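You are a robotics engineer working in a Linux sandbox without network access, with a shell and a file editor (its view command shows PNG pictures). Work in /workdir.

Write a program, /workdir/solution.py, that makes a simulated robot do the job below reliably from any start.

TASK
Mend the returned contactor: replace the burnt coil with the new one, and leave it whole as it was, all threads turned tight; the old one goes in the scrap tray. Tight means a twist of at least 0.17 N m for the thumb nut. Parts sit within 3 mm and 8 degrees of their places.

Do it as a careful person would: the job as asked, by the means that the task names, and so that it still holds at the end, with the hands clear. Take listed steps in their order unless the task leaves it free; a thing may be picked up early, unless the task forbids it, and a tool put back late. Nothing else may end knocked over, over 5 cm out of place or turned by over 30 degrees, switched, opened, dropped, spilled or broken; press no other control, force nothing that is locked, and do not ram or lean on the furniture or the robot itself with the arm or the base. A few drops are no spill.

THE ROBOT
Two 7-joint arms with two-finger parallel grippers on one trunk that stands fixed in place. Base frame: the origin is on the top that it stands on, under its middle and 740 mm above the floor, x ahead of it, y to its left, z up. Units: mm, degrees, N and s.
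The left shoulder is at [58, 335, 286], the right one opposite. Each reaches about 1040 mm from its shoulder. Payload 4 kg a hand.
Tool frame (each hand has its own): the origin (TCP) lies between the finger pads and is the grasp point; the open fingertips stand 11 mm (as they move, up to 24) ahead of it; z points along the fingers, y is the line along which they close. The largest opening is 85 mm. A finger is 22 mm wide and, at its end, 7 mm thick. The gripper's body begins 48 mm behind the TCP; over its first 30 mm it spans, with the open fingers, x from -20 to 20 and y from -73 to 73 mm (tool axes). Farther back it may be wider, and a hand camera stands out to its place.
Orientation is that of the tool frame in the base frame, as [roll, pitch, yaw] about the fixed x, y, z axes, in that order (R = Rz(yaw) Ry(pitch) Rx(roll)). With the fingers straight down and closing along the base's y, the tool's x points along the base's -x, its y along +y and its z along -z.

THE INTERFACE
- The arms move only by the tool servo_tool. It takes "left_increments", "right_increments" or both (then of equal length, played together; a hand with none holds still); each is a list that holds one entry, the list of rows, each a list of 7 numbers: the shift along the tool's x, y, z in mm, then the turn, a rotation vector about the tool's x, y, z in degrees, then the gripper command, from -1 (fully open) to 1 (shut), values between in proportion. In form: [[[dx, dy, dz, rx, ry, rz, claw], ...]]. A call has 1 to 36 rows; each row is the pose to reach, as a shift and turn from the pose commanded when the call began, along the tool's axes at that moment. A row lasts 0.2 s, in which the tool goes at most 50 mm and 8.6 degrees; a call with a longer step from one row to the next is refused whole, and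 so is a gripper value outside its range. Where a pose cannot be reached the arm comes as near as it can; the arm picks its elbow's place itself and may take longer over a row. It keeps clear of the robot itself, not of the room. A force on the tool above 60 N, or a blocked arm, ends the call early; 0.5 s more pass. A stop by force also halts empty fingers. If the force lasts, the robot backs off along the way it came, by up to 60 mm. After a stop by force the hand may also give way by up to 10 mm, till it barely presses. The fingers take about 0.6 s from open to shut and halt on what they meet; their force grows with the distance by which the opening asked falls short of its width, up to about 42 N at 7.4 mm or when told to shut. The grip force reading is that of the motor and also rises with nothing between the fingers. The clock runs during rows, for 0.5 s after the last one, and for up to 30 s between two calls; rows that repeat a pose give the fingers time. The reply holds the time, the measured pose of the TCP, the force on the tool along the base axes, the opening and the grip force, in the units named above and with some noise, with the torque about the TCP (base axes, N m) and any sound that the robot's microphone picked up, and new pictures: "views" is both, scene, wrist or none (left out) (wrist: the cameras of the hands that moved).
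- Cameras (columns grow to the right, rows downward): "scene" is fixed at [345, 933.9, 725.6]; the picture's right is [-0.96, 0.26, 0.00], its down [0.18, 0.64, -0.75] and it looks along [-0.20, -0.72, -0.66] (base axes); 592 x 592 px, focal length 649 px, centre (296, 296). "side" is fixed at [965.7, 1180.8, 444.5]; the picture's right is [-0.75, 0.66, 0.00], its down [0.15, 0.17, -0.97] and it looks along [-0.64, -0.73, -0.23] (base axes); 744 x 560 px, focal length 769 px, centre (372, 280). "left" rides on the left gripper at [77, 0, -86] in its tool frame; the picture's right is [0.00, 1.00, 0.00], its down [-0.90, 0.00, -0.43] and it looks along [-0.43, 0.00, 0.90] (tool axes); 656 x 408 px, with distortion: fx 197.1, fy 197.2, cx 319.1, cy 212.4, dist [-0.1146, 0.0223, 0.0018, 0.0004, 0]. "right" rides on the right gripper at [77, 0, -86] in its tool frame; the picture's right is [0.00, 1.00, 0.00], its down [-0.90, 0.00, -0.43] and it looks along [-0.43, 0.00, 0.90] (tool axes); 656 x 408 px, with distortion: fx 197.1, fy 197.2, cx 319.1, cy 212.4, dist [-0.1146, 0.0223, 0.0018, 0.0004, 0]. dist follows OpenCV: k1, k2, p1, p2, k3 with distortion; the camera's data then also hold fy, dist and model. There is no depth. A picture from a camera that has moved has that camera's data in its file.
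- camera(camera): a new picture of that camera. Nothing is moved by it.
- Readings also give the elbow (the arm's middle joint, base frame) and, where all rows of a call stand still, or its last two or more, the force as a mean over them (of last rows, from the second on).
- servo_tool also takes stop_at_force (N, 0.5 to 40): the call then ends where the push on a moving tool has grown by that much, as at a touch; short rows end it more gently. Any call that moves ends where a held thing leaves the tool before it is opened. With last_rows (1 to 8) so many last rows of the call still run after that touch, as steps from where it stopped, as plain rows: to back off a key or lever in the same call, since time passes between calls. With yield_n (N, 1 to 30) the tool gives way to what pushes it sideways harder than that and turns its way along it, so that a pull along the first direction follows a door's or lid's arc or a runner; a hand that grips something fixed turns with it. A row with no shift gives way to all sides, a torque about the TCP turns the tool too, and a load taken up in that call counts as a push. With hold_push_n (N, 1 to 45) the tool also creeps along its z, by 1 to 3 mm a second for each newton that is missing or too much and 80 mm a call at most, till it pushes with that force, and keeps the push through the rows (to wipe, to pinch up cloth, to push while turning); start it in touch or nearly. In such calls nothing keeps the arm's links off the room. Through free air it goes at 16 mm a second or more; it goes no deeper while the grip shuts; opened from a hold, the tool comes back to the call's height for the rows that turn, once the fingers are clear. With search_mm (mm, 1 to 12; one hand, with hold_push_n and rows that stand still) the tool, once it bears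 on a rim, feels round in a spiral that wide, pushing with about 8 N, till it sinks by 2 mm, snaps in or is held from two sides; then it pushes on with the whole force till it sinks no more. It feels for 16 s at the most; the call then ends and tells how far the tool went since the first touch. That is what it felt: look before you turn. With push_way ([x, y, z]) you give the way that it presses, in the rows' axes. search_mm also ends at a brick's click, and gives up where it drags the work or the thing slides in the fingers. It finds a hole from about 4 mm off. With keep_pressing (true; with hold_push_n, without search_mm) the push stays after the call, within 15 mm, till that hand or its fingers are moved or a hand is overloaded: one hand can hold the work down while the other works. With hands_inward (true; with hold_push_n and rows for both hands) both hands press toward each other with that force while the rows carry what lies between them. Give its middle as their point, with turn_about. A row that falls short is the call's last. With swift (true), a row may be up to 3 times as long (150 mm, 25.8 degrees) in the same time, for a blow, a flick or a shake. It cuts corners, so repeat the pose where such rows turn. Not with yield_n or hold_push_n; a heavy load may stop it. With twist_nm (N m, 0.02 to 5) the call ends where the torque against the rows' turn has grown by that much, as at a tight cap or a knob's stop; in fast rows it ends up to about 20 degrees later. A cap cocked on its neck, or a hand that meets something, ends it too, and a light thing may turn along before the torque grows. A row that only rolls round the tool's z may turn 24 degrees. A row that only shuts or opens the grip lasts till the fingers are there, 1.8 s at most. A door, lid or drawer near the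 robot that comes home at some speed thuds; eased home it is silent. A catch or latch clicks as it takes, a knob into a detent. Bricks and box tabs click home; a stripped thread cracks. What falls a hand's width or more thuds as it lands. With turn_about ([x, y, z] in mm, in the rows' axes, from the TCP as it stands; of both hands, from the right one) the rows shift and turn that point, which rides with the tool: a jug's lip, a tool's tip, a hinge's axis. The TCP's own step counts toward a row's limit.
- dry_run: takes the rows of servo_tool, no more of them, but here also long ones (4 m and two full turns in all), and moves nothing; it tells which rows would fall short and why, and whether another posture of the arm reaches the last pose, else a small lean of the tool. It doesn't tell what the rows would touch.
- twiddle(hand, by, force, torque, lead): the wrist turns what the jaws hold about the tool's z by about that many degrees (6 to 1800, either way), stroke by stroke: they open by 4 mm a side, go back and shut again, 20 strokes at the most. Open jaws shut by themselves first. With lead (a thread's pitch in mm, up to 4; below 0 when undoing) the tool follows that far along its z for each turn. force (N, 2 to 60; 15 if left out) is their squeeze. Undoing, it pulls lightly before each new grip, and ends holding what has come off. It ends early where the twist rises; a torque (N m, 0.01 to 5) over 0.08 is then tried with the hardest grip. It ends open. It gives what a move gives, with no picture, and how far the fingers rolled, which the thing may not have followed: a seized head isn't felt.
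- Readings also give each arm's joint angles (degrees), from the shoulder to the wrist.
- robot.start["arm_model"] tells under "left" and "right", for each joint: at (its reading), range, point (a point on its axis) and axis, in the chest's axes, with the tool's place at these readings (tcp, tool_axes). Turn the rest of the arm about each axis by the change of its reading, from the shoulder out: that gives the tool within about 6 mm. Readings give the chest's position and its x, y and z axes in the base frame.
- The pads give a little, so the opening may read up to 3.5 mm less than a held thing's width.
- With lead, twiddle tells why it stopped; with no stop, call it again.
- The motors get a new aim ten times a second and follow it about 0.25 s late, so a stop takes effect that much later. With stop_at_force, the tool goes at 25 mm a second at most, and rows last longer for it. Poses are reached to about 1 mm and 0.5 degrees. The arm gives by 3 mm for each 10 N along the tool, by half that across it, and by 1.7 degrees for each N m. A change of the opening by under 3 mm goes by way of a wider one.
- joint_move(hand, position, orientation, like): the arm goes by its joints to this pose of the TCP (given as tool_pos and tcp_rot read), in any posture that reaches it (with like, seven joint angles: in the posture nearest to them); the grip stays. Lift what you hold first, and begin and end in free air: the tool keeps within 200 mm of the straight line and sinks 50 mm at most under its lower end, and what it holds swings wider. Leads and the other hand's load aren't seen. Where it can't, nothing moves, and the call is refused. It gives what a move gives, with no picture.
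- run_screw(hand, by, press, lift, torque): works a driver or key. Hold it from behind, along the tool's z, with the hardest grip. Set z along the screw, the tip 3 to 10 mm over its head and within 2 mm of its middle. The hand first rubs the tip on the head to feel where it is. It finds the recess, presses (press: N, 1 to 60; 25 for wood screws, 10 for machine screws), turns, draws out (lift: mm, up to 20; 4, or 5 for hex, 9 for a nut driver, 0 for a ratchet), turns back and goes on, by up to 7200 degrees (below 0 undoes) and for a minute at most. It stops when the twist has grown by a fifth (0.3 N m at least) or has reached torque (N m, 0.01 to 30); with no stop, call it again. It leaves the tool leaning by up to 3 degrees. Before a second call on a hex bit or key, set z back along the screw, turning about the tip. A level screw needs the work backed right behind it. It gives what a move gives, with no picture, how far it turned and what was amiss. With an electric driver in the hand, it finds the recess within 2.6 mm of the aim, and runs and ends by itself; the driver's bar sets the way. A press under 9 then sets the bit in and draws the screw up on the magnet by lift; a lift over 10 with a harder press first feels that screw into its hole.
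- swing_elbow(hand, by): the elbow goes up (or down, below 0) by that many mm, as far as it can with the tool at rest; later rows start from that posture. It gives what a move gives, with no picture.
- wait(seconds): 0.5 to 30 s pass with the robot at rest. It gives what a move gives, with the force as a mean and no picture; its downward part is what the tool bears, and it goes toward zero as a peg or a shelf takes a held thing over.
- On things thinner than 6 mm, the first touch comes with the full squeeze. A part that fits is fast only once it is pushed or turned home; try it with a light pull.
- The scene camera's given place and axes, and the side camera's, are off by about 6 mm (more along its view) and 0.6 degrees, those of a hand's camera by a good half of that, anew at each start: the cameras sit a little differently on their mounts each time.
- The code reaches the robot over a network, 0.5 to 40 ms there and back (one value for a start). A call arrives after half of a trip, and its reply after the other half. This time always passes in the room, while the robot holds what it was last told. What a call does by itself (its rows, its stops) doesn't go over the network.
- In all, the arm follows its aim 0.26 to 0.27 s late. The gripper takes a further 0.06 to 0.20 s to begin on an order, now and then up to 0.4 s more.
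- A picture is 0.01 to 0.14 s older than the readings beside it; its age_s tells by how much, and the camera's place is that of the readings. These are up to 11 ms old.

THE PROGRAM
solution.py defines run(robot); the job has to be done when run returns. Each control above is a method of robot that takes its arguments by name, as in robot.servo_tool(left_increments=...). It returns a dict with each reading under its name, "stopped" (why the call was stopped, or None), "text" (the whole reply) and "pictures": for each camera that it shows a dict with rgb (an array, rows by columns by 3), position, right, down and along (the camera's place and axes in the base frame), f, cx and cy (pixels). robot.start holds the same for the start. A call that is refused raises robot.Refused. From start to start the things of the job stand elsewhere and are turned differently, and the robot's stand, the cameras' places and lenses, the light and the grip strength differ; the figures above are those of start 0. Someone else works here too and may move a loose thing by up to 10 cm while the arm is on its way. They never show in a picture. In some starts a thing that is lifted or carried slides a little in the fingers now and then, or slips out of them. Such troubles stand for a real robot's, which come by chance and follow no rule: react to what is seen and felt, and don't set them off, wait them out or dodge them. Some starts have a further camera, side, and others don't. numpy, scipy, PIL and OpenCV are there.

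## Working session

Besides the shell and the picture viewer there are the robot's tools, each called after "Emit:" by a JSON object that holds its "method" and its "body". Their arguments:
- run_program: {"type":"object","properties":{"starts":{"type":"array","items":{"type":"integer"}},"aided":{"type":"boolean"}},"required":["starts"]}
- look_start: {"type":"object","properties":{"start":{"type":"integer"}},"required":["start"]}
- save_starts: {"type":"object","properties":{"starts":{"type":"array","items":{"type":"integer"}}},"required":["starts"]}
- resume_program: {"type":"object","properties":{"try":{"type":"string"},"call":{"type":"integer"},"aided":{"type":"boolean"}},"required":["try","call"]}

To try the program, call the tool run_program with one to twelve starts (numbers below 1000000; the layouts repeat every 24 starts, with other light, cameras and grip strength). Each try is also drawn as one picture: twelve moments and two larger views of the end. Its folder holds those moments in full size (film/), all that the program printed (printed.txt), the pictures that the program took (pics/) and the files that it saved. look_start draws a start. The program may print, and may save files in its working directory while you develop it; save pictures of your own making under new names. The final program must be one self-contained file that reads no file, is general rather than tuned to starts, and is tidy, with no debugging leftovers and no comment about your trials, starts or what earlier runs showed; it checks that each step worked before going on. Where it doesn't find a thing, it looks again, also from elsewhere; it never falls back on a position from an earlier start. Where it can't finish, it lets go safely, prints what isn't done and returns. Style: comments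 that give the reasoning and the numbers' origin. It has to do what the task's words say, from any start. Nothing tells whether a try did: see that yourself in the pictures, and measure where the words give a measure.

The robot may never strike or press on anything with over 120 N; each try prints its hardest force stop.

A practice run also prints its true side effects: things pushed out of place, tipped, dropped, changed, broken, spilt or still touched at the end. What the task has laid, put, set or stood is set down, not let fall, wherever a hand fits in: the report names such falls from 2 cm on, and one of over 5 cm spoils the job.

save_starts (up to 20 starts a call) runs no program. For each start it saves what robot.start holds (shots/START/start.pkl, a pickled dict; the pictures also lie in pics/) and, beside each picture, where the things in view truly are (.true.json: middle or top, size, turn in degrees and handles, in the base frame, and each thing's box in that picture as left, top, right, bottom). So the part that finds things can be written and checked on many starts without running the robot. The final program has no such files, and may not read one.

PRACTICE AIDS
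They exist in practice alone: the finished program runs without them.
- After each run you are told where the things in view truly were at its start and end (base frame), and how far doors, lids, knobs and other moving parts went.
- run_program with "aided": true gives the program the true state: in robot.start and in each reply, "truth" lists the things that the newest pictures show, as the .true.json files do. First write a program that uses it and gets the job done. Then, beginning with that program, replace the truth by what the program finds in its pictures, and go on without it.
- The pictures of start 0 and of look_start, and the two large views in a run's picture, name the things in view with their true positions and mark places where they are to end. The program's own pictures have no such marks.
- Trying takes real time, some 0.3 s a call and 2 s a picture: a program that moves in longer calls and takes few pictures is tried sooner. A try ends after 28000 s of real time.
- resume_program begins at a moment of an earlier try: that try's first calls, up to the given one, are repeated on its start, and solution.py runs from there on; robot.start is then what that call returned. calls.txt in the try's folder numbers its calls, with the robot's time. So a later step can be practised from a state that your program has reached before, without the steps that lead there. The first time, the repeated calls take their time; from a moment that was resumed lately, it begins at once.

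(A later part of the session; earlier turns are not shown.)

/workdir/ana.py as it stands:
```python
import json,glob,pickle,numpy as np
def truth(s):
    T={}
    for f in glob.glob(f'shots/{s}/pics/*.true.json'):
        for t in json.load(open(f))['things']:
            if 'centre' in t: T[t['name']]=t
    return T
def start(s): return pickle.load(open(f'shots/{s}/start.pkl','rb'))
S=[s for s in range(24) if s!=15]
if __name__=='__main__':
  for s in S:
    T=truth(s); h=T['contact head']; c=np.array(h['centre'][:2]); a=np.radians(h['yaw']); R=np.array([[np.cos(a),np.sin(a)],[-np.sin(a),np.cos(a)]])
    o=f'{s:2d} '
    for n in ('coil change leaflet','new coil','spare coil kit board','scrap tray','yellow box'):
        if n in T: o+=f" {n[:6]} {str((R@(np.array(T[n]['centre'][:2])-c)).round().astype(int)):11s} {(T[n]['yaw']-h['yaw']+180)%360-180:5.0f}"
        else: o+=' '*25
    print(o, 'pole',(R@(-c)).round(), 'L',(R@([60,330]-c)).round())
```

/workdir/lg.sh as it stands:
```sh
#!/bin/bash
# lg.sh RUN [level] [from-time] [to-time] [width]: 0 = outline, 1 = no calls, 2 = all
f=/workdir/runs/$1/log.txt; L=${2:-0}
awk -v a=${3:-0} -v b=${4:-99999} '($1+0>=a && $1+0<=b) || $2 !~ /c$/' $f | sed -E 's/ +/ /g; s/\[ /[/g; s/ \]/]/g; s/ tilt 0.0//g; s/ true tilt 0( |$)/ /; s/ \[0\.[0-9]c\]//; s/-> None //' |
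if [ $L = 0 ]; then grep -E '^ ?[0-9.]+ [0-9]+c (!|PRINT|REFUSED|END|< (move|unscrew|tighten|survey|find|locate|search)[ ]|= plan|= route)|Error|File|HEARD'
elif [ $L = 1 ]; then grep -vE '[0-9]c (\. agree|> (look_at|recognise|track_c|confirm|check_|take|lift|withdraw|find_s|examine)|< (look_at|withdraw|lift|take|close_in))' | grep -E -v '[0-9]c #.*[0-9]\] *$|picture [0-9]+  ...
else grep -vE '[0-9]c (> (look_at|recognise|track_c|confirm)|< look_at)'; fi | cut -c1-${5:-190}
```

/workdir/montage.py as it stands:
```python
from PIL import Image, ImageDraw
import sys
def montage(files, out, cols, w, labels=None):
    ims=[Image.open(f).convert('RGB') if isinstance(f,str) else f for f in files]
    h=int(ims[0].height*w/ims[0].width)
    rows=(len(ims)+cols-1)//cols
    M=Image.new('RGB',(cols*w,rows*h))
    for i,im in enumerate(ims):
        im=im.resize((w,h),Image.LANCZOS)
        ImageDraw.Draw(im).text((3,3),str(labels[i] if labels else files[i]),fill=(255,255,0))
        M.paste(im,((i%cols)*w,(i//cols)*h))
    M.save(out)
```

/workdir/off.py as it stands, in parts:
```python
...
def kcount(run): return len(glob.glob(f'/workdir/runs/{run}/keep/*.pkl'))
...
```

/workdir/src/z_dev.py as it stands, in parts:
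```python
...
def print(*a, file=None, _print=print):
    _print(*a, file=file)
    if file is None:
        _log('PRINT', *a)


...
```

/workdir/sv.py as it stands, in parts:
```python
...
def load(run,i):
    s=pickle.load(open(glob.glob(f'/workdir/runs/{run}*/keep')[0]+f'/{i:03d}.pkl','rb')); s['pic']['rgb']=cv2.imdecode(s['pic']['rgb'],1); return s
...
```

```bash
cd /workdir; ./lg.sh 019_start126 2 82 185 200
```

```text
 82.6 18c #32 servo l n=15 [-55.8 11.1 -0. 0. -0. -97.5] -> [468.5 602. 90.1] [-180. 0.1 119.8] F [-0.3 -0.7 0.6] T 0.0 w 85.5 0.0 q [44 96 55 -55] 
 82.6 18c #33 picture 18 left
 84.2 18c #34 swing l n=0 {'by': 300} -> [468.7 602.4 90.1] [-179.9 0.1 119.8] F [0.8 -0.1 0.3] T 0.0 w 85.5 0.1 q [24 95 49 -69] SHORT 
 86.4 18c #35 servo l n=8 [9.9 140.3 -0.7 -0.1 0.1 -0.2] -> [585.3 681.1 90.] [-179.9 0.1 119.8] F [-0.2 0.2 -0.3] T 0.01 w 85.5 0.1 q [24 59 68 -74] 
 86.4 18c #36 picture 19 left
 86.4 18c . agree new coil e=0.63 c=0.60 q=0.93 at [523.5 641.7 7.4] yaw 106.0 tilt 5.5
 86.4 18c . agree new coil e=0.59 c=0.55 q=0.87 at [523.3 638.7 38.1] yaw -73.8 tilt 174.5
 86.4 18c . agree new coil e=0.60 c=0.51 q=0.86 at [523.3 641.7 6.9] yaw -73.8 tilt 5.5
 86.4 18c . agree new coil e=0.60 c=0.51 q=0.85 at [523.3 638.7 38.1] yaw 106.0 tilt 174.6
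 86.4 18c . agree new coil e=0.44 c=0.41 q=0.65 at [523.8 638.9 38.1] yaw -170.5 tilt 170.3
 86.4 19c . agree new coil e=0.43 c=0.40 q=0.63 at [520.2 641.9 7.2] yaw 9.0 tilt 8.5
 86.4 19c . agree new coil e=0.59 c=0.51 q=0.85 at [523.3 638.7 38.1] yaw 106.0 tilt 174.6
 86.4 19c . agree new coil e=0.59 c=0.55 q=0.87 at [523.3 638.7 38.1] yaw -73.8 tilt 174.5
 86.4 19c . agree new coil e=0.60 c=0.51 q=0.86 at [523.1 641.8 6.8] yaw -73.8 tilt 5.8
 86.4 19c < recognise -> [[523.5 641.7 7.4] yaw 106.0 tilt 5.5, 0.93] [1.0c]
 86.4 19c < examine -> True new coil: c=[524.9 640.6 22.8] yaw 106.0 tilt 5.5 | err [-0.1 1.5 -1.2] dyaw 0.0 [1.3c]
 86.4 19c < find new coil: c=[524.9 640.6 22.8] yaw 106.0 tilt 5.5 | err [-0.1 1.5 -1.2] dyaw 0.0 [1.3c]
 86.4 19c > unscrew(thumb nut)
 86.4 19c > close_in(thumb nut, Grasp(left at [0. 0. 27.5] y=[0.5 -0.9 0.] z=[0. 0. -1.] w=24.7 o=45))
 88.8 19c #37 servo l n=2 [0. 0. 0. 0. 0. 0.] -> [585.2 680.9 90.] [-179.9 0.1 120.3] F [-0.5 0.8 -0.7] T -0.03 w 45.1 0.0 q [24 59 68 -74] 
 94.8 19c #38 servo l n=27 [-147.3 -246.9 -99. -0. 0. 150.] -> [446.5 430. 190.2] [-179.9 0. -29.9] F [-0.2 0.3 -0.3] T -0.02 w 45.1 0.2 q [-12 105 55 40] 
 97.8 19c #39 servo l n=12 [-53.3 118.1 -0. 0. 0. 75.] -> [340.3 353.2 190.] [179.9 0.1 -104.8] F [0.3 -0.1 0.] T 0.0 w 45.1 0.0 q [-29 124 50 104] 
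 97.8 19c #40 picture 20 left
 97.8 19c . agree contactor e=0.64 c=0.40 q=0.84 at [364.5 377.9 0.] yaw -135.2
 97.8 19c < track_contactor housing: c=[364.4 377.8 62.] yaw -135.2 | err [0.4 -0.2 0.] dyaw -0.2
 97.8 19c . agree thumb nut e=0.55 c=0.94 q=1.02 at [340.2 354.4 102.] yaw -135.2
 97.8 19c < confirm -> 0.53 thumb nut: c=[340.2 354.4 110.5] yaw -135.2 | err [0.2 0.4 0.5] dyaw -0.2
 99.2 19c #41 servo l n=3 [-1.1 0.4 0.5 0.1 0.1 0.4] -> [340.6 354.1 189.8] [179.9 0.1 -105.3] F [0.1 -0.3 -0.4] T -0.02 w 45.1 0.1 q [-29 124 50 105] 
 102.4 19c #42 servo l n=13 [-0. -0. 60. 0. 0. 0.] {'stop_at_force': 5} -> [340.8 354.8 128.5] [179.9 0.1 -105.3] F [0.9 -0.3 0.1] T 0.02 w 45.1 0.2 q [-29 130 36 96] 
 102.4 19c #43 picture 21 left
 102.4 19c . agree contactor e=0.70 c=0.49 q=0.94 at [364.4 377.9 0.] yaw -135.2
 102.4 19c < track_contactor housing: c=[364.4 377.7 62.] yaw -135.2 | err [0.4 -0.3 0.] dyaw -0.2
 102.4 19c . agree thumb nut e=0.60 c=0.96 q=1.08 at [340.3 354.1 102.] yaw -135.2
 102.4 19c < confirm -> 0.35 thumb nut: c=[340.3 354.1 110.5] yaw -135.2 | err [0.3 0.1 0.5] dyaw -0.2
 103.8 19c #44 servo l n=3 [0.8 0.3 -1. 0.1 0.1 -0.1] -> [340.9 355. 129.3] [179.9 0.1 -105.3] F [0.6 0.4 -0.1] T 0.04 w 45.1 0.1 q [-29 130 37 96] 
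 104.9 19c #45 servo l n=3 [1. 0.4 -0.2 0.1 0.1 -0.1] -> [339.3 353.9 130.1] [-179.6 -0.5 -105.3] F [-0.3 0.7 0.] T -0.02 w 45.1 0.1 q [-30 130 36 97] 
 106.1 19c #46 servo l n=3 [-0.5 -0.9 0.6 -0.4 -0.5 -0.1] -> [340.9 354.5 130.2] [179.9 0.1 -104.8] F [0.3 -0.6 -0.4] T 0.0 w 45.1 0.0 q [-29 130 37 95] 
 107.2 19c #47 servo l n=3 [0.5 0.5 0.7 0.1 0.1 0.4] -> [340.5 353.5 128.9] [179.9 0.1 -105.3] F [0.9 0.2 0.5] T 0.0 w 45.1 0.1 q [-29 130 36 96] 
 107.2 19c < close_in thumb nut: c=[340.3 354.1 110.5] yaw -135.2 | err [0.3 0.1 0.5] dyaw -0.2
 114.6 19c #48 servo l n=21 [0. 0. -0.6 0. 0. 0.] -> [340.9 353.9 130.4] [179.9 0.2 -105.6] F [-0.4 -0.4 0.] T -0.01 w 34.5 0.1 q [-54 129 41 79] 
 121.5 19c #49 servo l n=21 [0. 0. -0.6 0. 0. 0.] -> [340.7 353.2 131.5] [-179.8 0.3 -105.3] F [0. 0.3 -0.5] T 0.03 w 35.0 0.1 q [-66 129 45 68] 
 128.2 19c #50 servo l n=21 [0. 0. -0.6 0. 0. 0.] -> [340.6 354.2 131.3] [-179.8 0.1 -105.8] F [-0.6 -0.1 0.3] T -0.01 w 34.7 0.1 q [-66 129 45 70] 
 134.8 19c #51 servo l n=21 [0. 0. -0.6 0. 0. 0.] -> [341.1 353.7 132.4] [-179.8 0.2 -105.6] F [0.9 0. 0.1] T 0.0 w 34.7 0.2 q [-66 129 45 70] 
 141.7 19c #52 servo l n=21 [0. 0. -0.6 0. 0. 0.] -> [340.2 352.9 133.] [-179.8 -0.1 -105.7] F [-0.6 0.1 -0.5] T 0.01 w 34.5 0.0 q [-66 129 45 70] 
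 148.5 19c #53 servo l n=21 [0. 0. -0.6 0. 0. 0.] -> [340.8 353.2 133.] [-179.9 0.1 -105.4] F [-0.2 0.4 -1.3] T 0.01 w 34.9 0.0 q [-65 129 45 70] 
 155.1 19c #54 servo l n=21 [0. 0. -0.6 0. 0. 0.] -> [340.6 353.6 134.] [180. 0. -105.4] F [-0.1 -0.7 -1.1] T 0.04 w 34.4 0.0 q [-66 129 45 70] 
 162.2 19c #55 servo l n=21 [0. 0. -0.6 0. 0. 0.] -> [341.5 353.1 134.] [-179.9 0.1 -105.4] F [-0.1 -0.1 -0.3] T -0.01 w 34.8 0.0 q [-65 129 45 70] 
 169.1 19c #56 servo l n=21 [0. 0. -0.6 0. 0. 0.] -> [341.3 354. 134.8] [-179.8 -0.1 -105.5] F [-0.2 0.8 -0.4] T 0.01 w 34.5 0.0 q [-66 129 45 70] 
 175.9 19c #57 servo l n=21 [0. 0. -0.6 0. 0. 0.] -> [341.1 353.1 136.] [-179.8 0.1 -105.5] F [-0.4 -0.2 -0.1] T -0.01 w 34.5 0.0 q [-66 129 45 70] 
 182.6 19c #58 servo l n=21 [0. 0. -0.2 0. 0. 0.] -> [341.6 353.9 136.] [-179.8 0.2 -105.7] F [0.6 -0.4 0.5] T 0.0 w 35.0 0.1 q [-66 129 45 71] 
 185.0 19c #59 servo l n=7 [0. 0. 0. 0. 0. 0.] -> [340.7 352.6 135.2] [179.9 0.1 -105.6] F [-0.8 -0.6 -0.7] T 0.0 w 35.0 0.1 q [-65 129 45 71] 
 185.0 19c > take(thumb nut, Grasp(left at [0. 0. 27.5] y=[0.5 -0.9 0.] z=[0. 0. -1.] w=24.7 o=45))
```

```bash
cd /workdir; sed -i 's/| cut -c1-\${5:-190}/| sed -E "s\/ servo ([lr]) n=\/ \\1\/; s\/\\{.stop_at_force.: ([0-9.]+)\\}\/f\\1\/; s\/STOP the force on.*\/STOP\/; s\/(-?180\\.|-?179\\.[89]) -?0\\.[0-2]? \/\/; s\/ -?0\\. -?0\\. -?0\\.\\]\/]\/" | cut -c1-${5:-190}/' lg.sh; ./lg.sh 019_start126 2 508 575 170
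```

```text
 508.6 24c #227 l3 [0. 0.1 0.1 -0.1 0.4 0.2] -> [433.9 502.3 40.] [-103.3] F [-0.8 0.5 -0.3] T -0.01 w 67.9 0.0 q [2 113 30 130] 
 508.6 24c < close_in armature: c=[433.8 502.1 21.1] yaw -103.5 | err [-0.2 0.1 0.1] dyaw 1.5
 508.6 24c > take(armature, Grasp(left at [0. 0. 40.] y=[0. -1. 0.] z=[0. 0. -1.] w=45.6 o=68))
 510.0 24c #228 l2 [0. 0. 0.] -> [433.8 502.3 40.1] [-103.3] F [-0.4 1.3 0.5] T 0.0 w 46.2 37.7 q [2 113 30 130] 
 510.0 24c < take armature: c=[433.8 502.1 21.1] yaw -103.5 | err [-0.2 0.1 0.1] dyaw 0.5
 510.0 24c > lift(left)
 511.3 24c #229 l4 [-0. -0. -35.] -> [433.6 503.2 74.8] [-103.3] F [-0.7 -0.4 -1.4] T -0.01 w 46.2 37.9 q [1 112 36 130] 
 511.3 24c < lift -> None
 511.3 24c > insert(armature, Step(Grasp(left at [0. 0. 40.] y=[0. -1. 0.] z=[0. 0. -1.] w=45.6 o=68) -> [364.9 377.7 49.] yaw -134.6 last=True))
 514.8 24c #230 l14 [94.3 12.2 -102. 0. 0. 31.2] -> [399.1 413.1 176.6] [-134.5] F [-0.5 0. -0.4] T -0.01 w 46.2 37.9 q [-9 115 49 145] 
 514.8 24c #231 picture 50 left
 516.6 24c #232 l6 [50. 0. 5.] -> [365.2 378.4 172.1] [-134.5] F [0.6 -0.6 -0.8] T 0.0 w 46.2 38.0 q [-11 122 46 141] 
 516.6 24c #233 picture 51 left
 516.6 24c > check_hold(left, view51)
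 516.6 24c . agree armature e=0.67 c=0.58 q=0.96 at [365.3 378.3 129.8] yaw -134.9 tilt 3.7
 516.6 24c < check_hold armature: c=[366.2 379.2 150.9] yaw -134.9 tilt 3.7 | err [1.2 1.2 -2.1] dyaw 1.1 hold [-0. -0. 42.3] [-0.1 -3.6 -0.4]
 516.6 24c . agree contactor e=0.66 c=0.52 q=0.92 at [364. 377.8 0.] yaw -134.9
 516.6 24c < track_contactor housing: c=[364.6 377.3 62.] yaw -134.6 | err [-0.4 -0.7 0.] dyaw 0.4
 517.6 24c #234 l1 [3.2 0.1 -2.2 0.1 -3.6 -0.4] -> [362.9 376.2 173.9] [-180. 3.5 -134.4] F [-0.1 -0.3 -1.5] T -0.01 w 46.2 38.2 q [-11 125 43 136] 
 521.0 24c #235 l14 [4.2 0.2 65.9] f5 -> [361.7 375.5 108.4] [-179.6 3.6 -134.4] F [1.2 1.1 -1.5] T 0.02 w 46.2 38.0 q [-9 131 28 131] 
 521.0 24c #236 picture 52 left
 521.0 24c > check_hold(left, view52)
 521.0 24c . agree armature e=0.64 c=0.71 q=1.00 at [366.6 380.3 64.] yaw -135.0 tilt 4.3
 521.0 24c < check_hold armature: c=[365.5 379.2 85.] yaw -135.0 tilt 4.3 | err [2.5 3.2 -5.] dyaw -0.0 true tilt 4 hold [-4. 0.1 44.8] [-0.2 0.7 -0.6]
 521.0 25c . agree contactor e=0.62 c=0.55 q=0.90 at [364.5 377.6 0.] yaw -135.3
 521.0 25c < track_contactor housing: c=[364.7 377.3 62.] yaw -135.0 | err [-0.3 -0.7 0.] dyaw 0.0
 521.0 25c . agree contactor e=0.65 c=0.53 q=0.92 at [364.2 377.7 0.] yaw -135.1
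 521.0 25c < track_contactor housing: c=[364.6 377.3 62.] yaw -134.8 | err [-0.4 -0.7 0.] dyaw 0.2
 522.6 25c #237 l3 [0. -0.8 -2.4 -0.2 4.3 -0.3] -> [363.4 375.8 110.7] [-179.8 -0.5 -133.9] F [0.7 -0.8 -1.8] T -0.03 w 46.2 37.4 q [-12 128 34 136] 
 523.7 25c #238 l3 [1.6 0.2 -0.1 -0. 0.2 0.2] -> [362. 374.8 111.6] [-179.9 -0.7 -134.2] F [0.1 0. -1.7] T 0.04 w 46.2 38.3 q [-12 128 34 137] 
 524.9 25c #239 l3 [-0.1 -0.1 0.8 0.1 -0. -0.1] -> [362.2 374.7 110.7] [-179.9 -0.7 -134.2] F [-0.1 0.1 -1.2] T -0.01 w 46.2 37.7 q [-12 128 34 137] 
 527.7 25c #240 l18 [-0.2 0.1 21.] f4 -> [361. 374.1 100.9] [-180. -0.7 -134.2] F [0.2 1. -0.8] T -0.01 w 46.2 37.6 q [-11 128 32 136] STOP stopped in row 11 (left hand):
 528.9 25c #241 l3 [-0.6 -0.3 -2. 0.2 -0. -0.1] -> [362.1 373.8 102.4] [-179.9 -0.7 -134.2] F [-1.4 -1. -0.8] T 0.02 w 46.2 38.3 q [-12 128 32 136] 
 530.0 25c #242 l3 [-0. 0.7 -0.5 0.1 -0. -0.1] -> [361. 374.2 102.7] [-179.5 -0.6 -133.7] F [-0.7 -0.6 -1.5] T 0.0 w 46.2 37.9 q [-12 129 31 136] 
 531.2 25c #243 l3 [-0.5 -0.4 -0.2 -0.3 0.1 0.4] -> [362.4 374.5 103.] [-179.9 -0.7 -134.2] F [0.1 -0.5 -1.2] T 0.01 w 46.2 38.1 q [-12 128 32 136] 
 532.3 25c #244 l3 [0.7 0.4 0.1 0.1 -0. -0.1] -> [361.4 375. 103.9] [-179.9 -0.7 -134.2] F [-0.5 -0.1 -1.3] T 0.0 w 46.2 37.4 q [-12 128 32 136] 
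 533.7 25c #245 l11 [-0.1 0. 13.1] f4 -> [361.4 374.3 100.6] [180. -0.8 -134.2] F [0.1 0.5 -0.5] T 0.0 w 46.2 37.6 q [-12 128 32 136] STOP stopped in row 4 (left hand): t
 534.8 25c #246 l3 [-1.5 -0.2 -2. 0.2 -0.1 -0.1] -> [362. 374.9 102.6] [-179.5 -0.6 -134.2] F [-0.5 0.1 -1.7] T -0.01 w 46.2 37.8 q [-12 128 32 136] 
 536.0 25c #247 l3 [-0.7 -0.2 0. -0.3 0.1 -0.1] -> [362.9 375.7 102.6] [180. -0.8 -134.2] F [-1. -0.1 -1.4] T 0.01 w 46.2 37.6 q [-12 128 32 136] 
 537.1 25c #248 l3 [0.5 -0.1 0. 0.2 -0.1 -0.1] -> [362.6 375.4 103.5] [-179.5 -0.6 -134.2] F [0.4 0.2 -2.3] T -0.02 w 46.2 38.3 q [-12 128 32 137] 
 538.3 25c #249 l3 [0.1 -0.1 0.9 -0.3 0.1 -0.1] -> [362.9 375.3 102.2] [180. -0.8 -133.7] F [-0.7 0.1 -1.1] T -0.03 w 46.2 38.1 q [-12 128 32 136] 
 540.2 25c #250 l11 [-0.1 0. 12.8] f4 -> [363.9 376.3 98.3] [-179.9 -0.6 -133.7] F [1.5 0.7 0.6] T 0.0 w 46.2 38.0 q [-11 128 31 135] STOP stopped in row 7 (left hand): t
 541.4 25c #251 l3 [2.3 -0.5 -2. 0.1 0.1 0.4] -> [362.2 374.2 100.6] [-179.9 -0.5 -134.3] F [2.2 3.2 0.2] T -0.02 w 46.2 37.2 q [-12 128 31 135] 
 542.5 25c #252 l3 [-0.4 -0.2 0.3 0.1 0.2 -0.2] -> [362.5 374.4 100.3] [180. -0.7 -134.2] F [0.4 1.4 2.5] T -0.02 w 46.2 37.3 q [-12 128 32 136] 
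 543.7 25c #253 l3 [-0. -0.2 -0. 0.2 -0. -0.1] -> [362.4 374.3 100.5] [-179.4 -0.7 -134.3] F [0.6 2.3 0.6] T -0.01 w 46.2 38.0 q [-12 129 31 136] 
 544.9 25c #254 l3 [-0.2 -0.2 0.2 -0.4 -0. -0.2] -> [363.3 373.7 100.4] [180. -0.7 -133.8] F [0.5 2.6 1.8] T -0.02 w 46.2 37.3 q [-12 128 32 135] 
 546.1 25c #255 l9 [-0.1 0. 10.5] f4 -> [363.2 374.2 100.2] [180. -0.7 -133.7] F [2.1 2.5 0.5] T -0.04 w 46.2 37.5 q [-12 128 32 135] STOP stopped in row 4 (left hand): t
 547.3 25c #256 l3 [0.3 1.9 -2. 0.2 -0. 0.4] -> [360.3 374.6 101.6] [-179.9 -0.5 -134.2] F [2. 1.3 -1.8] T 0.02 w 46.2 38.0 q [-12 129 31 136] 
 548.4 25c #257 l3 [-1.4 -0.5 -0.6 0.1 0.2 -0.1] -> [361.8 375. 102.4] [-180. -0.7 -134.2] F [0.6 -0.8 -0.8] T 0.03 w 46.2 38.0 q [-12 128 32 136] 
 549.6 25c #258 l3 [-0.1 0.3 0.2 0.2 -0. -0.1] -> [361.6 375.4 102.7] [-179.3 -1. -134.2] F [-0.2 -0.1 -0.7] T -0.01 w 46.2 37.9 q [-12 128 32 137] 
 550.8 25c #259 l3 [0. -0.1 0.5 -0.5 -0.3 -0.1] -> [362.5 375.6 101.5] [180. -0.7 -134.2] F [-0.4 0.6 -1.4] T 0.02 w 46.2 37.3 q [-12 128 32 136] 
 552.3 25c #260 l11 [-0.1 0. 12.4] f4 -> [363.4 375.6 99.] [180. -0.7 -134.2] F [1.4 -0.2 -0.2] T 0.0 w 46.2 37.9 q [-12 128 31 136] STOP stopped in row 5 (left hand): th
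 553.5 25c #261 l3 [2. -0.1 -2. 0.2 -0. -0.1] -> [361. 374. 101.1] [180. -0.7 -134.3] F [0.1 0.3 -0.9] T 0.02 w 46.2 37.6 q [-12 128 32 135] 
 554.7 25c #262 l3 [-0.9 -0.7 0.1 0.2 -0. -0.2] -> [361.7 373.6 101.] [-179.5 -0.6 -133.8] F [0.4 -1.2 -0.7] T 0.0 w 46.2 37.7 q [-12 129 31 135] 
 555.8 25c #263 l3 [-0.7 0. -0. -0.3 0.1 0.3] -> [362. 374.5 100.9] [180. -0.8 -134.2] F [0.4 0.5 -2.4] T 0.01 w 46.2 37.9 q [-12 128 32 136] 
 557.0 25c #264 l3 [0.2 -0.4 -0.1 0.2 -0.1 -0.1] -> [362.6 374.2 101.6] [-179.7 -0.1 -134.2] F [-0.2 -0.5 -1.5] T 0.03 w 46.2 37.8 q [-12 129 31 135] 
 558.5 25c #265 l10 [-0.1 0. 11.2] f4 -> [363. 375. 99.6] [-179.7 0. -134.2] F [1.5 1.3 -1.5] T 0.03 w 46.2 37.8 q [-12 129 30 135] STOP stopped in row 5 (left hand): the
 559.7 25c #266 l3 [0.3 1. -2. -0.1 0.7 -0.1] -> [361.7 374.8 100.9] [-179.7 -0.9 -133.8] F [-0.1 -0.3 -0.7] T 0.01 w 46.2 37.7 q [-12 128 32 136] 
 560.9 25c #267 l3 [-0.8 0.2 -0.8 -0.1 -0.2 0.3] -> [363.1 375.6 101.6] [-179.7 -0.9 -134.3] F [0.3 -0.1 -1.] T -0.02 w 46.2 37.5 q [-12 128 32 136] 
 562.0 25c #268 l3 [0.8 0.6 -0. -0.1 -0.2 -0.2] -> [361.6 374.9 101.2] [-179.8 -0.4 -134.3] F [0. 0.2 0.1] T 0.0 w 46.2 38.1 q [-12 129 31 135] 
 563.2 25c #269 l3 [-0.8 0. -0.4 -0. 0.3 -0.2] -> [362. 376. 102.] [179.9 -1.1 -133.8] F [0. -0.3 -1.] T -0.03 w 46.2 38.1 q [-12 128 32 136] 
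 564.8 25c #270 l10 [-0.1 0. 11.8] f4 -> [363. 376.2 98.9] [179.8 -0.9 -133.8] F [2.2 2.8 -0.4] T -0.02 w 46.2 37.6 q [-12 128 32 135] STOP stopped in row 6 (left hand): 
 566.0 25c #271 l3 [1.2 -0.8 -2. 0.4 -0.2 0.3] -> [360.9 374.4 101.1] [-179.7 -0.8 -134.3] F [0.3 0.1 -1.2] T 0.04 w 46.2 37.6 q [-12 129 32 136] 
 567.1 25c #272 l3 [-1.6 -1.1 0.2 -0.1 -0.1 -0.2] -> [363.3 374.4 101.2] [-179.7 -0.7 -134.3] F [-0.2 0.4 -1.9] T -0.03 w 46.2 37.5 q [-12 128 32 136] 
 568.3 25c #273 l3 [0. 0.6 0.3 -0.1 -0. -0.2] -> [362.7 375.8 100.1] [-179.9 -0.3 -133.8] F [0.1 0.2 -0.7] T 0.02 w 46.2 37.5 q [-12 129 31 135] 
 569.5 25c #274 l3 [0.6 -0.8 -0.8 0.1 0.4 0.3] -> [363.4 374.6 100.7] [-179.7 -0.7 -134.3] F [0.3 -0.2 -1.5] T 0.03 w 46.2 37.7 q [-12 128 32 136] 
 570.9 25c #275 l10 [-0.1 0. 11.1] f4 -> [363.8 375.2 99.1] [-179.7 -0.7 -134.3] F [0.6 0.5 0.6] T -0.02 w 46.2 38.1 q [-12 128 31 136] STOP stopped in row 4 (left hand):
 572.1 25c #276 l3 [2. 1.4 -2. -0.1 -0. -0.2] -> [360.5 374.1 101.5] [-179.6 -0.4 -134.2] F [2. 1.7 -2.] T -0.01 w 46.2 37.7 q [-12 129 31 135] 
 573.2 25c #277 l3 [-1.1 -0.2 0.4 -0.2 0.3 -0.1] -> [361.7 373.8 100.8] [-179.9 -1.1 -133.8] F [0.8 0.3 -0.2] T -0.01 w 46.2 38.5 q [-12 128 32 135] 
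 574.4 25c #278 l3 [-0.5 0.9 -0.3 0.1 -0.4 0.3] -> [362.2 374.8 101.2] [179.9 -0.6 -134.3] F [-0.5 0.1 -1.2] T 0.01 w 46.2 38.2 q [-12 128 32 135] 
```

```bash
cd /workdir; ./lg.sh 019_start126 2 640 848 150 | grep -E 'f4|check_hold a|check_hold h|check_hold t|track_con|check_seat|!' | sed 's/STOP.*/STOP/' | cut -c1-140 | awk 'NR<200' | tail -52
```

```text
 640.2 26c < check_hold armature: c=[364.6 377.7 87.2] yaw -134.3 tilt 3.0 | err [1.6 1.7 -2.8] dyaw 0.7 true tilt 2 hold [-1.5 -0.1 43.3] [
 640.2 26c < track_contactor housing: c=[364.3 376.9 62.] yaw -135.1 | err [0.3 -0.1 0.] dyaw -0.1
 640.2 26c < track_contactor housing: c=[364.2 376.7 62.] yaw -134.8 | err [0.2 -0.3 0.] dyaw 0.2
 648.3 26c #334 l18 [0.7 -0. 21.] f4 -> [362.6 375.1 98.8] [-179.9 2.1 -134.9] F [0.9 0.9 0.3] T 0.0 w 46.2 38.4 q [-15 130 29 128] STOP
 654.4 26c #339 l11 [0.4 -0. 12.5] f4 -> [361.9 374.2 100.] [179.7 1.6 -134.4] F [0.7 0.7 0.] T -0.01 w 46.2 37.8 q [-15 130 30 128] STOP
 660.8 26c #344 l12 [0.5 -0. 13.7] f4 -> [363.2 375.6 97.8] [180. 2.3 -134.9] F [1.1 1.3 0.1] T 0.02 w 46.2 37.9 q [-15 130 28 128] STOP
 666.9 26c #349 l10 [0.4 -0. 11.6] f4 -> [363. 373.3 99.6] [-179.8 1.9 -134.9] F [-0.1 0.2 0.3] T 0.02 w 46.2 38.4 q [-16 130 29 128] STOP
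 673.2 26c #354 l12 [0.5 -0. 13.3] f4 -> [362.2 375.5 99.1] [179.7 1.7 -134.9] F [1.9 0.1 -1.1] T 0.01 w 46.2 37.7 q [-16 130 29 128] STOP
 679.2 26c #359 l11 [0.5 -0. 12.8] f4 -> [362.7 374.3 99.4] [179.8 1.8 -134.9] F [0.3 0.3 -0.1] T -0.01 w 46.2 37.5 q [-16 130 29 128] STOP
 685.6 26c #364 l11 [0.5 -0. 13.1] f4 -> [363.7 375.5 97.8] [179.8 2.2 -135.1] F [0.9 1.4 -0.1] T 0.03 w 46.2 37.9 q [-16 130 29 127] STOP
 691.5 26c #369 l10 [0.4 -0. 11.5] f4 -> [362.9 375.3 98.5] [179.9 2.1 -134.6] F [-0.2 0.2 -0.9] T 0.02 w 46.2 37.8 q [-16 130 29 127] STOP
 697.7 26c #374 l11 [0.4 -0. 12.2] f4 -> [362.4 374.9 99.2] [179.8 2.1 -134.6] F [0.5 -0.1 -0.1] T 0.01 w 46.2 37.4 q [-16 130 29 127] STOP
 703.5 26c #379 l11 [0.5 -0. 12.9] f4 -> [361.4 373.2 100.8] [179.8 2.2 -135.1] F [0.1 0.2 0.2] T 0.01 w 46.2 38.0 q [-16 130 29 127] STOP
 711.3 26c #384 l13 [0.5 -0. 14.5] f4 -> [363.4 375.9 89.3] [179.8 2.4 -134.6] F [1.3 2.3 -0.1] T 0.0 w 46.2 37.6 q [-15 131 27 125] 
 714.4 26c > check_seat(armature, left, 0.00)
 714.4 26c < track_contactor housing: c=[363.7 376.5 62.] yaw -134.9 | err [-0.3 -0.5 0.] dyaw 0.1
 714.4 26c < check_seat armature: c=[363.7 376.5 70.1] yaw -134.9 | err [-0.3 0.5 0.1] dyaw 0.1
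 727.6 27c ! close_in Mishap the fingers met something beside the head
 727.6 27c ! move Mishap the fingers met something beside the head
 776.6 29c < check_hold head: c=[364.7 376.6 156.4] yaw 45.0 tilt 0.4 | err [0.7 0.6 0.4] dyaw 180.0 hold [-0. 0. 35.9] [-0.2 -0.4 0.1]
 776.6 29c < track_contactor housing: c=[363.6 376.9 62.] yaw -134.5 | err [-0.4 -0.1 0.] dyaw 0.5
 780.5 30c < check_hold head: c=[364.5 376.7 102.7] yaw 45.5 tilt 0.4 | err [-0.5 -0.3 -0.3] dyaw -179.5 true tilt 1 hold [-0.2 0.1 35.9] [-
 780.5 30c < track_contactor housing: c=[364.7 377.2 62.] yaw -134.1 | err [0.7 0.2 0.] dyaw 0.9
 780.5 30c < track_contactor housing: c=[363.6 376.9 62.] yaw -134.6 | err [-0.4 -0.1 0.] dyaw 0.4
 789.0 30c #433 l23 [0.1 0.1 27.] f4 -> [363.4 376.8 100.] [-179.5 0. 44.9] F [0. 0.1 0.5] T 0.0 w 56.1 37.9 q [4 129 31 -34] STOP
 794.9 30c #438 l12 [0.1 0.1 14.1] f4 -> [362.9 377.3 100.6] [-179.7 0.4 45.3] F [0.8 0.6 -1.2] T -0.04 w 56.1 37.8 q [4 129 31 -34] STOP
 802.3 30c #443 l13 [0.1 0.1 14.7] f4 -> [364.3 377.2 92.7] [-179.5 -0.1 45.3] F [0.3 0.1 -2.1] T -0.01 w 56.1 38.5 q [4 129 30 -34] STOP
 805.6 30c > check_seat(head, left, 0.00)
 805.6 30c < track_contactor housing: c=[364.2 377. 62.] yaw -134.5 | err [0.2 -0. 0.] dyaw 0.5
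 805.6 30c < check_seat head: c=[364.2 377. 79.1] yaw 45.5 | err [0.2 -0. 0.1] dyaw -179.5
 834.5 31c < check_hold thumb nut: c=[340.4 351.9 142.4] yaw -74.7 tilt 1.0 | err [0.4 -0.1 0.4] dyaw 104.3 true tilt 1 hold [-0.3 -0.1 25.9
 834.5 31c < track_contactor housing: c=[364.2 377.1 62.] yaw -134.6 | err [0.2 0.1 0.] dyaw 0.4
 837.0 31c < check_hold thumb nut: c=[340.9 351.9 125.3] yaw -74.7 tilt 0.1 | err [-0.1 -0.1 0.3] dyaw 104.3 true tilt 1 hold [0.2 -0.1 25.6
 837.0 31c < track_contactor housing: c=[364.3 377.1 62.] yaw -134.6 | err [0.3 0.1 0.] dyaw 0.4
 837.0 32c < track_contactor housing: c=[364.3 377.1 62.] yaw -134.6 | err [0.3 0.1 0.] dyaw 0.4
 844.8 32c #473 l11 [0.3 0. 12.8] f4 -> [340.3 352.5 134.3] [-179.8 1.1 -44.7] F [-0.2 0.1 0.7] T -0.03 w 24.4 37.5 q [-16 130 38 40] STOP
 847.1 32c > check_seat(thumb nut, left, 6.20)
 847.1 32c < track_contactor housing: c=[364.1 377.3 62.] yaw -134.7 | err [0.1 0.3 0.] dyaw 0.3
 847.1 32c < check_seat thumb nut: c=[340.2 353.2 116.7] yaw -74.7 | err [0.2 0.2 0.7] dyaw 103.3
```

```bash
cd /workdir; ./lg.sh 019_start126 2 862 951 170 | grep -v 'l3 \|picture\|agree' | sed 's/STOP the torque.*/STOP/'; ./lg.sh 019_start4 0 0 9999 150 | grep -v plan | head -40
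```

```text
 864.5 32c < close_in thumb nut: c=[339.6 353.1 116.7] yaw -74.6 | err [-0.4 0.1 0.7] dyaw 103.4
 871.4 32c #488 l21 [0. 0. 0.6] {'twist_nm': 0.2} -> [340.7 354.1 135.3] [111.5] F [-0.5 0.5 -0.2] T 0.03 w 34.7 0.1 q [46 132 39 -85] 
 878.5 32c #489 l21 [0. 0. 0.6] {'twist_nm': 0.2} -> [341.1 354.6 134.5] [111.7] F [0.6 -0.1 -0.1] T -0.01 w 35.2 0.0 q [65 132 42 -73] 
 885.2 32c #490 l21 [0. 0. 0.6] {'twist_nm': 0.2} -> [340.4 354.8 133.6] [-179.6 0.1 111.6] F [-0.7 -0.7 -0.6] T 0.01 w 35.2 0.0 q [65 132 43 -72] 
 892.0 32c #491 l21 [0. 0. 0.6] {'twist_nm': 0.2} -> [341.2 354.4 132.5] [111.6] F [0.5 0.2 -1.] T -0.04 w 35.0 0.0 q [64 132 43 -72] 
 898.5 32c #492 l21 [0. 0. 0.6] {'twist_nm': 0.2} -> [340.6 354.1 132.5] [111.5] F [-0.5 -0.1 0.3] T -0.02 w 35.0 0.1 q [65 132 43 -71] 
 905.6 32c #493 l21 [0. 0. 0.6] {'twist_nm': 0.2} -> [341.7 354.7 132.5] [111.5] F [0. -0.4 0.4] T 0.02 w 34.6 0.1 q [65 132 43 -71] 
 912.1 32c #494 l21 [0. 0. 0.6] {'twist_nm': 0.2} -> [341.6 354.4 131.6] [111.6] F [0.8 0.7 1.2] T 0.04 w 34.8 0.1 q [65 132 43 -70] 
 919.0 32c #495 l21 [0. 0. 0.6] {'twist_nm': 0.2} -> [340.6 355.1 130.5] [-179.7 0.1 111.6] F [-0.6 0.6 0.5] T -0.02 w 34.8 0.0 q [65 132 43 -70] 
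 925.5 32c #496 l21 [0. 0. 0.6] {'twist_nm': 0.2} -> [340.6 353.7 130.3] [111.6] F [-0.3 -0.3 -0.2] T 0.0 w 34.6 0.1 q [66 132 42 -70] 
 934.3 32c #497 l34 [0. 0. 0.5] {'twist_nm': 0.12} -> [340.7 354.2 129.4] [111.5] F [-0.8 0. 0.4] T -0.01 w 34.6 0.1 q [96 133 65 -40] 
 937.2 32c #498 l34 [0. 0. 0.3] {'twist_nm': 0.12} -> [340.6 354.3 129.] [61.] F [-0.5 -0.7 0.7] T -0.09 w 23.1 15.3 q [84 132 53 -1] STOP stopped in row 9 (left hand): t
 937.2 32c > draw_up(left, [339.6 353.1 129.8] yaw 111.4 tilt 180.0, 216.00, -0.02)
 938.4 32c #499 l2 [0. 0. 0.] -> [340.6 354.3 129.] [61.] F [-0.1 0. 0.5] T -0.03 w 23.1 36.2 q [84 132 53 -1] 
 939.1 32c #500 l1 [0. 0. 0. 0. 0. 3.] -> [340.5 354.4 129.] [58.3] F [0.8 0.9 0.] T 0.15 w 23.1 36.5 q [84 132 53 1] 
 939.9 32c #501 l1 [0. 0. 0. 0. 0. 3.] -> [340.4 354.5 129.] [55.3] F [0.2 0. 1.2] T 0.11 w 23.1 36.2 q [83 132 52 3] 
 940.7 32c #502 l1 [0. 0. 0. 0. 0. 3.] -> [340.2 354.5 129.] [52.4] F [-1. 0.5 0.] T 0.16 w 23.1 36.3 q [82 132 51 5] 
 941.4 32c #503 l1 [0. 0. 0. 0. 0. 3.] -> [340.2 354.4 129.] [49.6] F [0.4 -0.7 0.3] T 0.2 w 23.1 36.0 q [81 132 51 7] 
 942.2 32c #504 l1 [0. 0. 0. 0. 0. 3.] -> [340.2 354.4 129.] [46.7] F [-0.6 0.5 1.3] T 0.24 w 23.1 36.4 q [81 132 50 9] 
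 942.9 32c #505 l1 [0. 0. 0. 0. 0. 3.] -> [340.2 354.4 129.] [43.6] F [-0.1 0.1 1.4] T 0.28 w 23.1 36.7 q [80 133 49 11] 
 944.0 32c #506 wait r n=0 {'seconds': 0.5} -> [266.4 -157.6 380.] [40.] F [0.6 0.1 -0.6] T 0.02 w 85.5 0.0 q [18 99 87 -3] 
 944.7 32c #507 l1 [0. 0. 0. 0. 0. 3.] -> [340.2 354.4 129.] [40.8] F [0.1 -0.9 0.6] T 0.31 w 23.1 36.2 q [80 133 49 14] 
 945.8 32c #508 wait r n=0 {'seconds': 0.5} -> [266.4 -157.6 380.] [40.] F [-0.2 -0.4 0.2] T -0.01 w 85.5 0.1 q [18 99 87 -3] 
 946.5 32c #509 l1 [0. 0. 0. 0. 0. 3.] -> [340.2 354.4 128.9] [37.8] F [-0.5 -0.4 1.2] T 0.35 w 23.1 35.9 q [79 133 48 16] 
 947.5 32c #510 wait r n=0 {'seconds': 0.5} -> [266.4 -157.6 380.] [40.] F [-0.3 0.6 0.3] T -0.01 w 85.5 0.0 q [18 99 87 -3] 
 947.5 32c < draw_up -> True
 948.7 32c #511 l2 [0. 0. 0.] -> [340.3 354.4 128.9] [36.9] F [0. -0.1 0.2] T -0.02 w 45.2 0.0 q [78 133 48 16] 
 950.1 32c #512 l4 [-0.1 -0.1 -40.] -> [339.5 354.3 169.4] [36.9] F [0.6 0. -0.2] T -0.01 w 45.2 0.2 q [88 129 54 9] 
 950.1 32c > check_seat(thumb nut, left)
 950.1 33c < track_contactor housing: c=[364.3 377.4 62.] yaw -135.8 | err [0.3 -0.6 0.] dyaw 0.2
 950.1 33c < check_seat thumb nut: c=[340. 353.7 110.5] yaw -75.8 | err [-0. -0.3 0.5] dyaw 133.2
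 950.1 33c < tighten thumb nut: c=[340. 353.7 110.5] yaw -75.8 | err [-0. -0.3 0.5] dyaw 133.2 [2.3c]
 950.1 33c > tighten(thumb nut)
 950.1 33c > move(thumb nut, seat)
 950.1 33c = plan(thumb nut, seat, None) -> Step(Grasp(left at [0. 0. 27.5] y=[0.9 -0.5 0.] z=[0. 0. -1.] w=24.7 o=47) -> [388.7 401.1 102.] yaw -105.8 last=True) thumb n
 950.1 33c > close_in(thumb nut, Grasp(left at [0. 0. 27.5] y=[0.9 -0.5 0.] z=[0. 0. -1.] w=24.7 o=47))
 85.3 18c < survey housing: c=[139.7 175.2 62.] yaw -89.8 | err [-0.3 0.2 -0.] dyaw 0.2 [17.5c]
 105.0 19c < find new coil: c=[196. 408.1 15.5] yaw 97.9 | err [-1. -0.9 -0.5] dyaw -0.1 [1.3c]
 208.4 20c < unscrew thumb nut: c=[139.8 139.7 139.6] yaw -89.8 tilt 0.1 | err [0.8 -0.3 0.6] dyaw 114.2
 220.5 20c < move thumb nut: c=[239. 177.2 8.5] yaw -89.8 | err [0. 0.2 -0.5] dyaw 114.2
 335.5 21c < unscrew thumb nut: c=[139.3 208.6 138.2] yaw -89.8 tilt 0.1 | err [0.3 -0.4 0.2] dyaw -105.8
 350.1 21c < move thumb nut: c=[239. 235.7 8.6] yaw -89.8 | err [-0. -0.3 -0.4] dyaw -105.8
 389.4 22c < move head: c=[279.6 95. 23.1] yaw -119.8 | err [-0.4 0. 0.1] dyaw 0.2 [1.0c]
 425.7 23c < move armature: c=[140. 36.2 21.1] yaw -119.7 | err [0. 0.2 0.1] dyaw 0.3
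 442.0 23c < find scrap tray: c=[101.7 -177.3 15.] yaw 92.1 | err [-0.3 -0.3 -0.] dyaw -179.9
 527.5 25c < move burnt coil: c=[102.8 -175. 19.5] yaw -28.5 | err [-0.2 1. -0.5] dyaw 0.5 [2.5c]
 579.6 27c ! lift Mishap a part slipped out of the fingers
 579.6 27c ! move Mishap a part slipped out of the fingers
 579.6 27c PRINT Trying again: a part slipped out of the fingers.
 630.3 30c < search new coil: c=[177.5 313.3 15.5] yaw 116.4 | err [-1.5 0.3 -0.5] dyaw 0.4 [3.9c]
 630.3 30c < locate new coil: c=[177.5 313.3 15.5] yaw 116.4 | err [-1.5 0.3 -0.5] dyaw 0.4 [3.9c]
 694.4 32c < move new coil: c=[138.3 174.7 40.5] yaw -89.8 | err [0.3 0.7 -0.5] dyaw -0.8 [5.8c]
 743.9 34c < move armature: c=[139.9 175.5 70.1] yaw -89.5 | err [0.9 -0.5 0.1] dyaw 0.5 [1.2c]
 796.3 35c < move head: c=[139. 175.2 79.1] yaw -89.8 | err [-0. 0.2 0.1] dyaw 0.2 [1.5c]
 836.1 37c < move thumb nut: c=[139.3 141. 116.7] yaw -59.5 | err [0.3 0. 0.7] dyaw 113.5 [1.6c]
 948.9 38c < tighten thumb nut: c=[139.3 141.6 110.5] yaw -60.5 | err [0.3 0.6 0.5] dyaw 146.5 [2.4c]
 968.8 38c ! lift Mishap a part slipped out of the fingers
 968.8 38c ! move Mishap a part slipped out of the fingers
 968.8 38c ! tighten Mishap a part slipped out of the fingers
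 968.8 38c PRINT Trying again: a part slipped out of the fingers.
1004.2 39c < search thumb nut: c=[242. 278.5 8.6] yaw -165.0 tilt 180.0 | err [-0. 0.5 -0.4] dyaw -173.0 true tilt 180 [1.8c]
1004.2 39c < locate thumb nut: c=[242. 278.5 8.6] yaw -165.0 tilt 180.0 | err [-0. 0.5 -0.4] dyaw -173.0 true tilt 180 [1.8c]
1230.6 100c ! move Mishap the thumb nut could not be brought to its place
1230.6 100c ! tighten Mishap the thumb nut could not be brought to its place
1230.6 100c PRINT Trying again: the thumb nut could not be brought to its place.
1310.2 122c ! lift Mishap a part slipped out of the fingers
1310.2 122c ! move Mishap a part slipped out of the fingers
1310.2 122c ! tighten Mishap a part slipped out of the fingers
1310.2 122c PRINT Trying again: a part slipped out of the fingers.
1339.9 123c < search thumb nut: c=[255.6 155.9 8.6] yaw -165.0 tilt 180.0 | err [-0.4 -0.1 -0.4] dyaw -158.0 true tilt 180 [1.6c]
1339.9 123c < locate thumb nut: c=[255.6 155.9 8.6] yaw -165.0 tilt 180.0 | err [-0.4 -0.1 -0.4] dyaw -158.0 true tilt 180 [1.6c]
1574.1 186c ! move Mishap the thumb nut could not be brought to its place
1574.1 186c ! tighten Mishap the thumb nut could not be brought to its place
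1574.1 186c PRINT Trying again: the thumb nut could not be brought to its place.
1811.6 247c ! move Mishap the thumb nut could not be brought to its place
1811.6 247c ! tighten Mishap the thumb nut could not be brought to its place
```

```bash
cd /workdir; ./lg.sh 019_start4 1 1004 1130 230 | grep -E 'plan|!|< (set_d|confirm|check_h|locate)' | head -16; grep -n "twiddle" -B2 -A3 explore_full.py | head -40; python3 - <<'EOF'
from off import *
for r in ('019_start126','019_start4'):
    E=[]
    for i in range(4,min(kcount(r),130)):
        s=pickle.load(open(f'runs/{r}/keep/{i:03d}.pkl','rb'))
        if s['cam'] in('left','right'): E.append((s['reply'][s['cam']+'_elbow'][2],i,s['tag'],s['reply'][s['cam']+'_elbow'],s['reply'][s['cam']+'_joint angles'][2]))
    print(sorted(E)[:3])
EOF
```

```text
1004.2 39c < locate thumb nut: c=[242. 278.5 8.6] yaw -165.0 tilt 180.0 | err [-0. 0.5 -0.4] dyaw -173.0 true tilt 180 [1.8c]
1004.2 46c = plan(thumb nut, seat, None) -> Step(Grasp(right at [-3.5 2. -9.5] y=[-0.5 -0.9 -0.] z=[0. -0. 1.] w=24.7 o=47) -> [239.6 175.5 17.1] yaw -179.6 tilt 180.0 last=False) thumb nut: c=[242. 278.5 8.6] yaw -165.0 tilt 180.
1018.0 47c < confirm -> 0.47 thumb nut: c=[242.4 278.3 8.6] yaw -165.0 tilt 180.0 | err [0.4 0.3 -0.4] dyaw -173.0 true tilt 180
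1022.1 47c < confirm -> 0.51 thumb nut: c=[241.9 278.5 8.6] yaw -165.0 tilt 180.0 | err [-0.1 0.5 -0.4] dyaw -173.0 true tilt 180
1031.5 47c < check_hold thumb nut: c=[239.2 175.7 33.8] yaw -179.7 tilt 179.6 | err [0.2 -0.3 -0.2] dyaw -173.7 true tilt 180 hold [-2.9 -0.1 8.9] [0.1 0.1 0.]
1038.7 47c < confirm -> 0.18 thumb nut: c=[238. 174.5 8.5] yaw -179.7 tilt 180.0 | err [0. -0.5 -0.5] dyaw -173.7 true tilt 180
1038.7 47c < set_down thumb nut: c=[238. 174.5 8.5] yaw -179.7 tilt 180.0 | err [0. -0.5 -0.5] dyaw -173.7 true tilt 180
1038.7 54c = plan(thumb nut, seat, None) -> Step(Grasp(right at [3.5 -2. -9.5] y=[-0.5 -0.9 -0.] z=[0. -0. 1.] w=24.7 o=47) -> [239.6 175.5 17.1] yaw -179.6 tilt 180.0 last=False) thumb nut: c=[238. 174.5 8.5] yaw -179.7 tilt 180.
1047.4 54c < confirm -> 0.09 thumb nut: c=[238.1 174.4 8.5] yaw -179.7 tilt 180.0 | err [0.1 -0.6 -0.5] dyaw -173.7 true tilt 180
1050.4 54c < confirm -> 0.46 thumb nut: c=[238.5 174.2 8.5] yaw -179.7 tilt 180.0 | err [0.5 -0.8 -0.5] dyaw -173.7 true tilt 180
1054.7 54c < check_hold thumb nut: c=[239.6 175.9 34.] yaw -179.7 tilt 179.3 | err [0.6 -0.1 -0.] dyaw -174.7 true tilt 180 hold [4.2 -0. 8.8] [0.4 0.7 -0.]
1062.1 54c < confirm -> 0.49 thumb nut: c=[239. 175.6 8.5] yaw -179.7 tilt 180.0 | err [0. -0.4 -0.5] dyaw -174.7 true tilt 180
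1062.1 54c < set_down thumb nut: c=[239. 175.6 8.5] yaw -179.7 tilt 180.0 | err [0. -0.4 -0.5] dyaw -174.7 true tilt 180
1062.1 62c = plan(thumb nut, seat, None) -> Step(Grasp(right at [-3.5 2. -9.5] y=[-0.5 -0.9 -0.] z=[0. -0. 1.] w=24.7 o=47) -> [239.6 175.5 17.1] yaw -179.6 tilt 180.0 last=False) thumb nut: c=[239. 175.6 8.5] yaw -179.7 tilt 180.
1071.0 62c < confirm -> 0.31 thumb nut: c=[238.7 175.7 8.5] yaw -179.7 tilt 180.0 | err [-0.3 -0.3 -0.5] dyaw -174.7 true tilt 180
1075.2 62c < confirm -> 0.32 thumb nut: c=[238.8 176. 8.6] yaw -179.7 tilt 180.0 | err [-0.2 -0. -0.4] dyaw -174.7 true tilt 180
[(516.8, 17, 'examine:new coil/look_at:', [320.8, 558.3, 516.8], -15.6), (518.5, 19, 'examine:new coil/look_at:', [372.7, 476.8, 518.5], 23.6), (561.9, 43, 'move:new coil/close_in:new coil', [349.2, 462.3, 561.9], 13.4)]
[(454.7, 47, 'move:new coil/close_in:new coil', [163.0, 44.1, 454.7], -5.8), (467.1, 51, 'move:new coil/close_in:new coil', [68.5, 49.0, 467.1], 27.8), (477.5, 59, 'move:new coil/close_in:new coil', [102.2, 41.7, 477.5], 13.7)]
```

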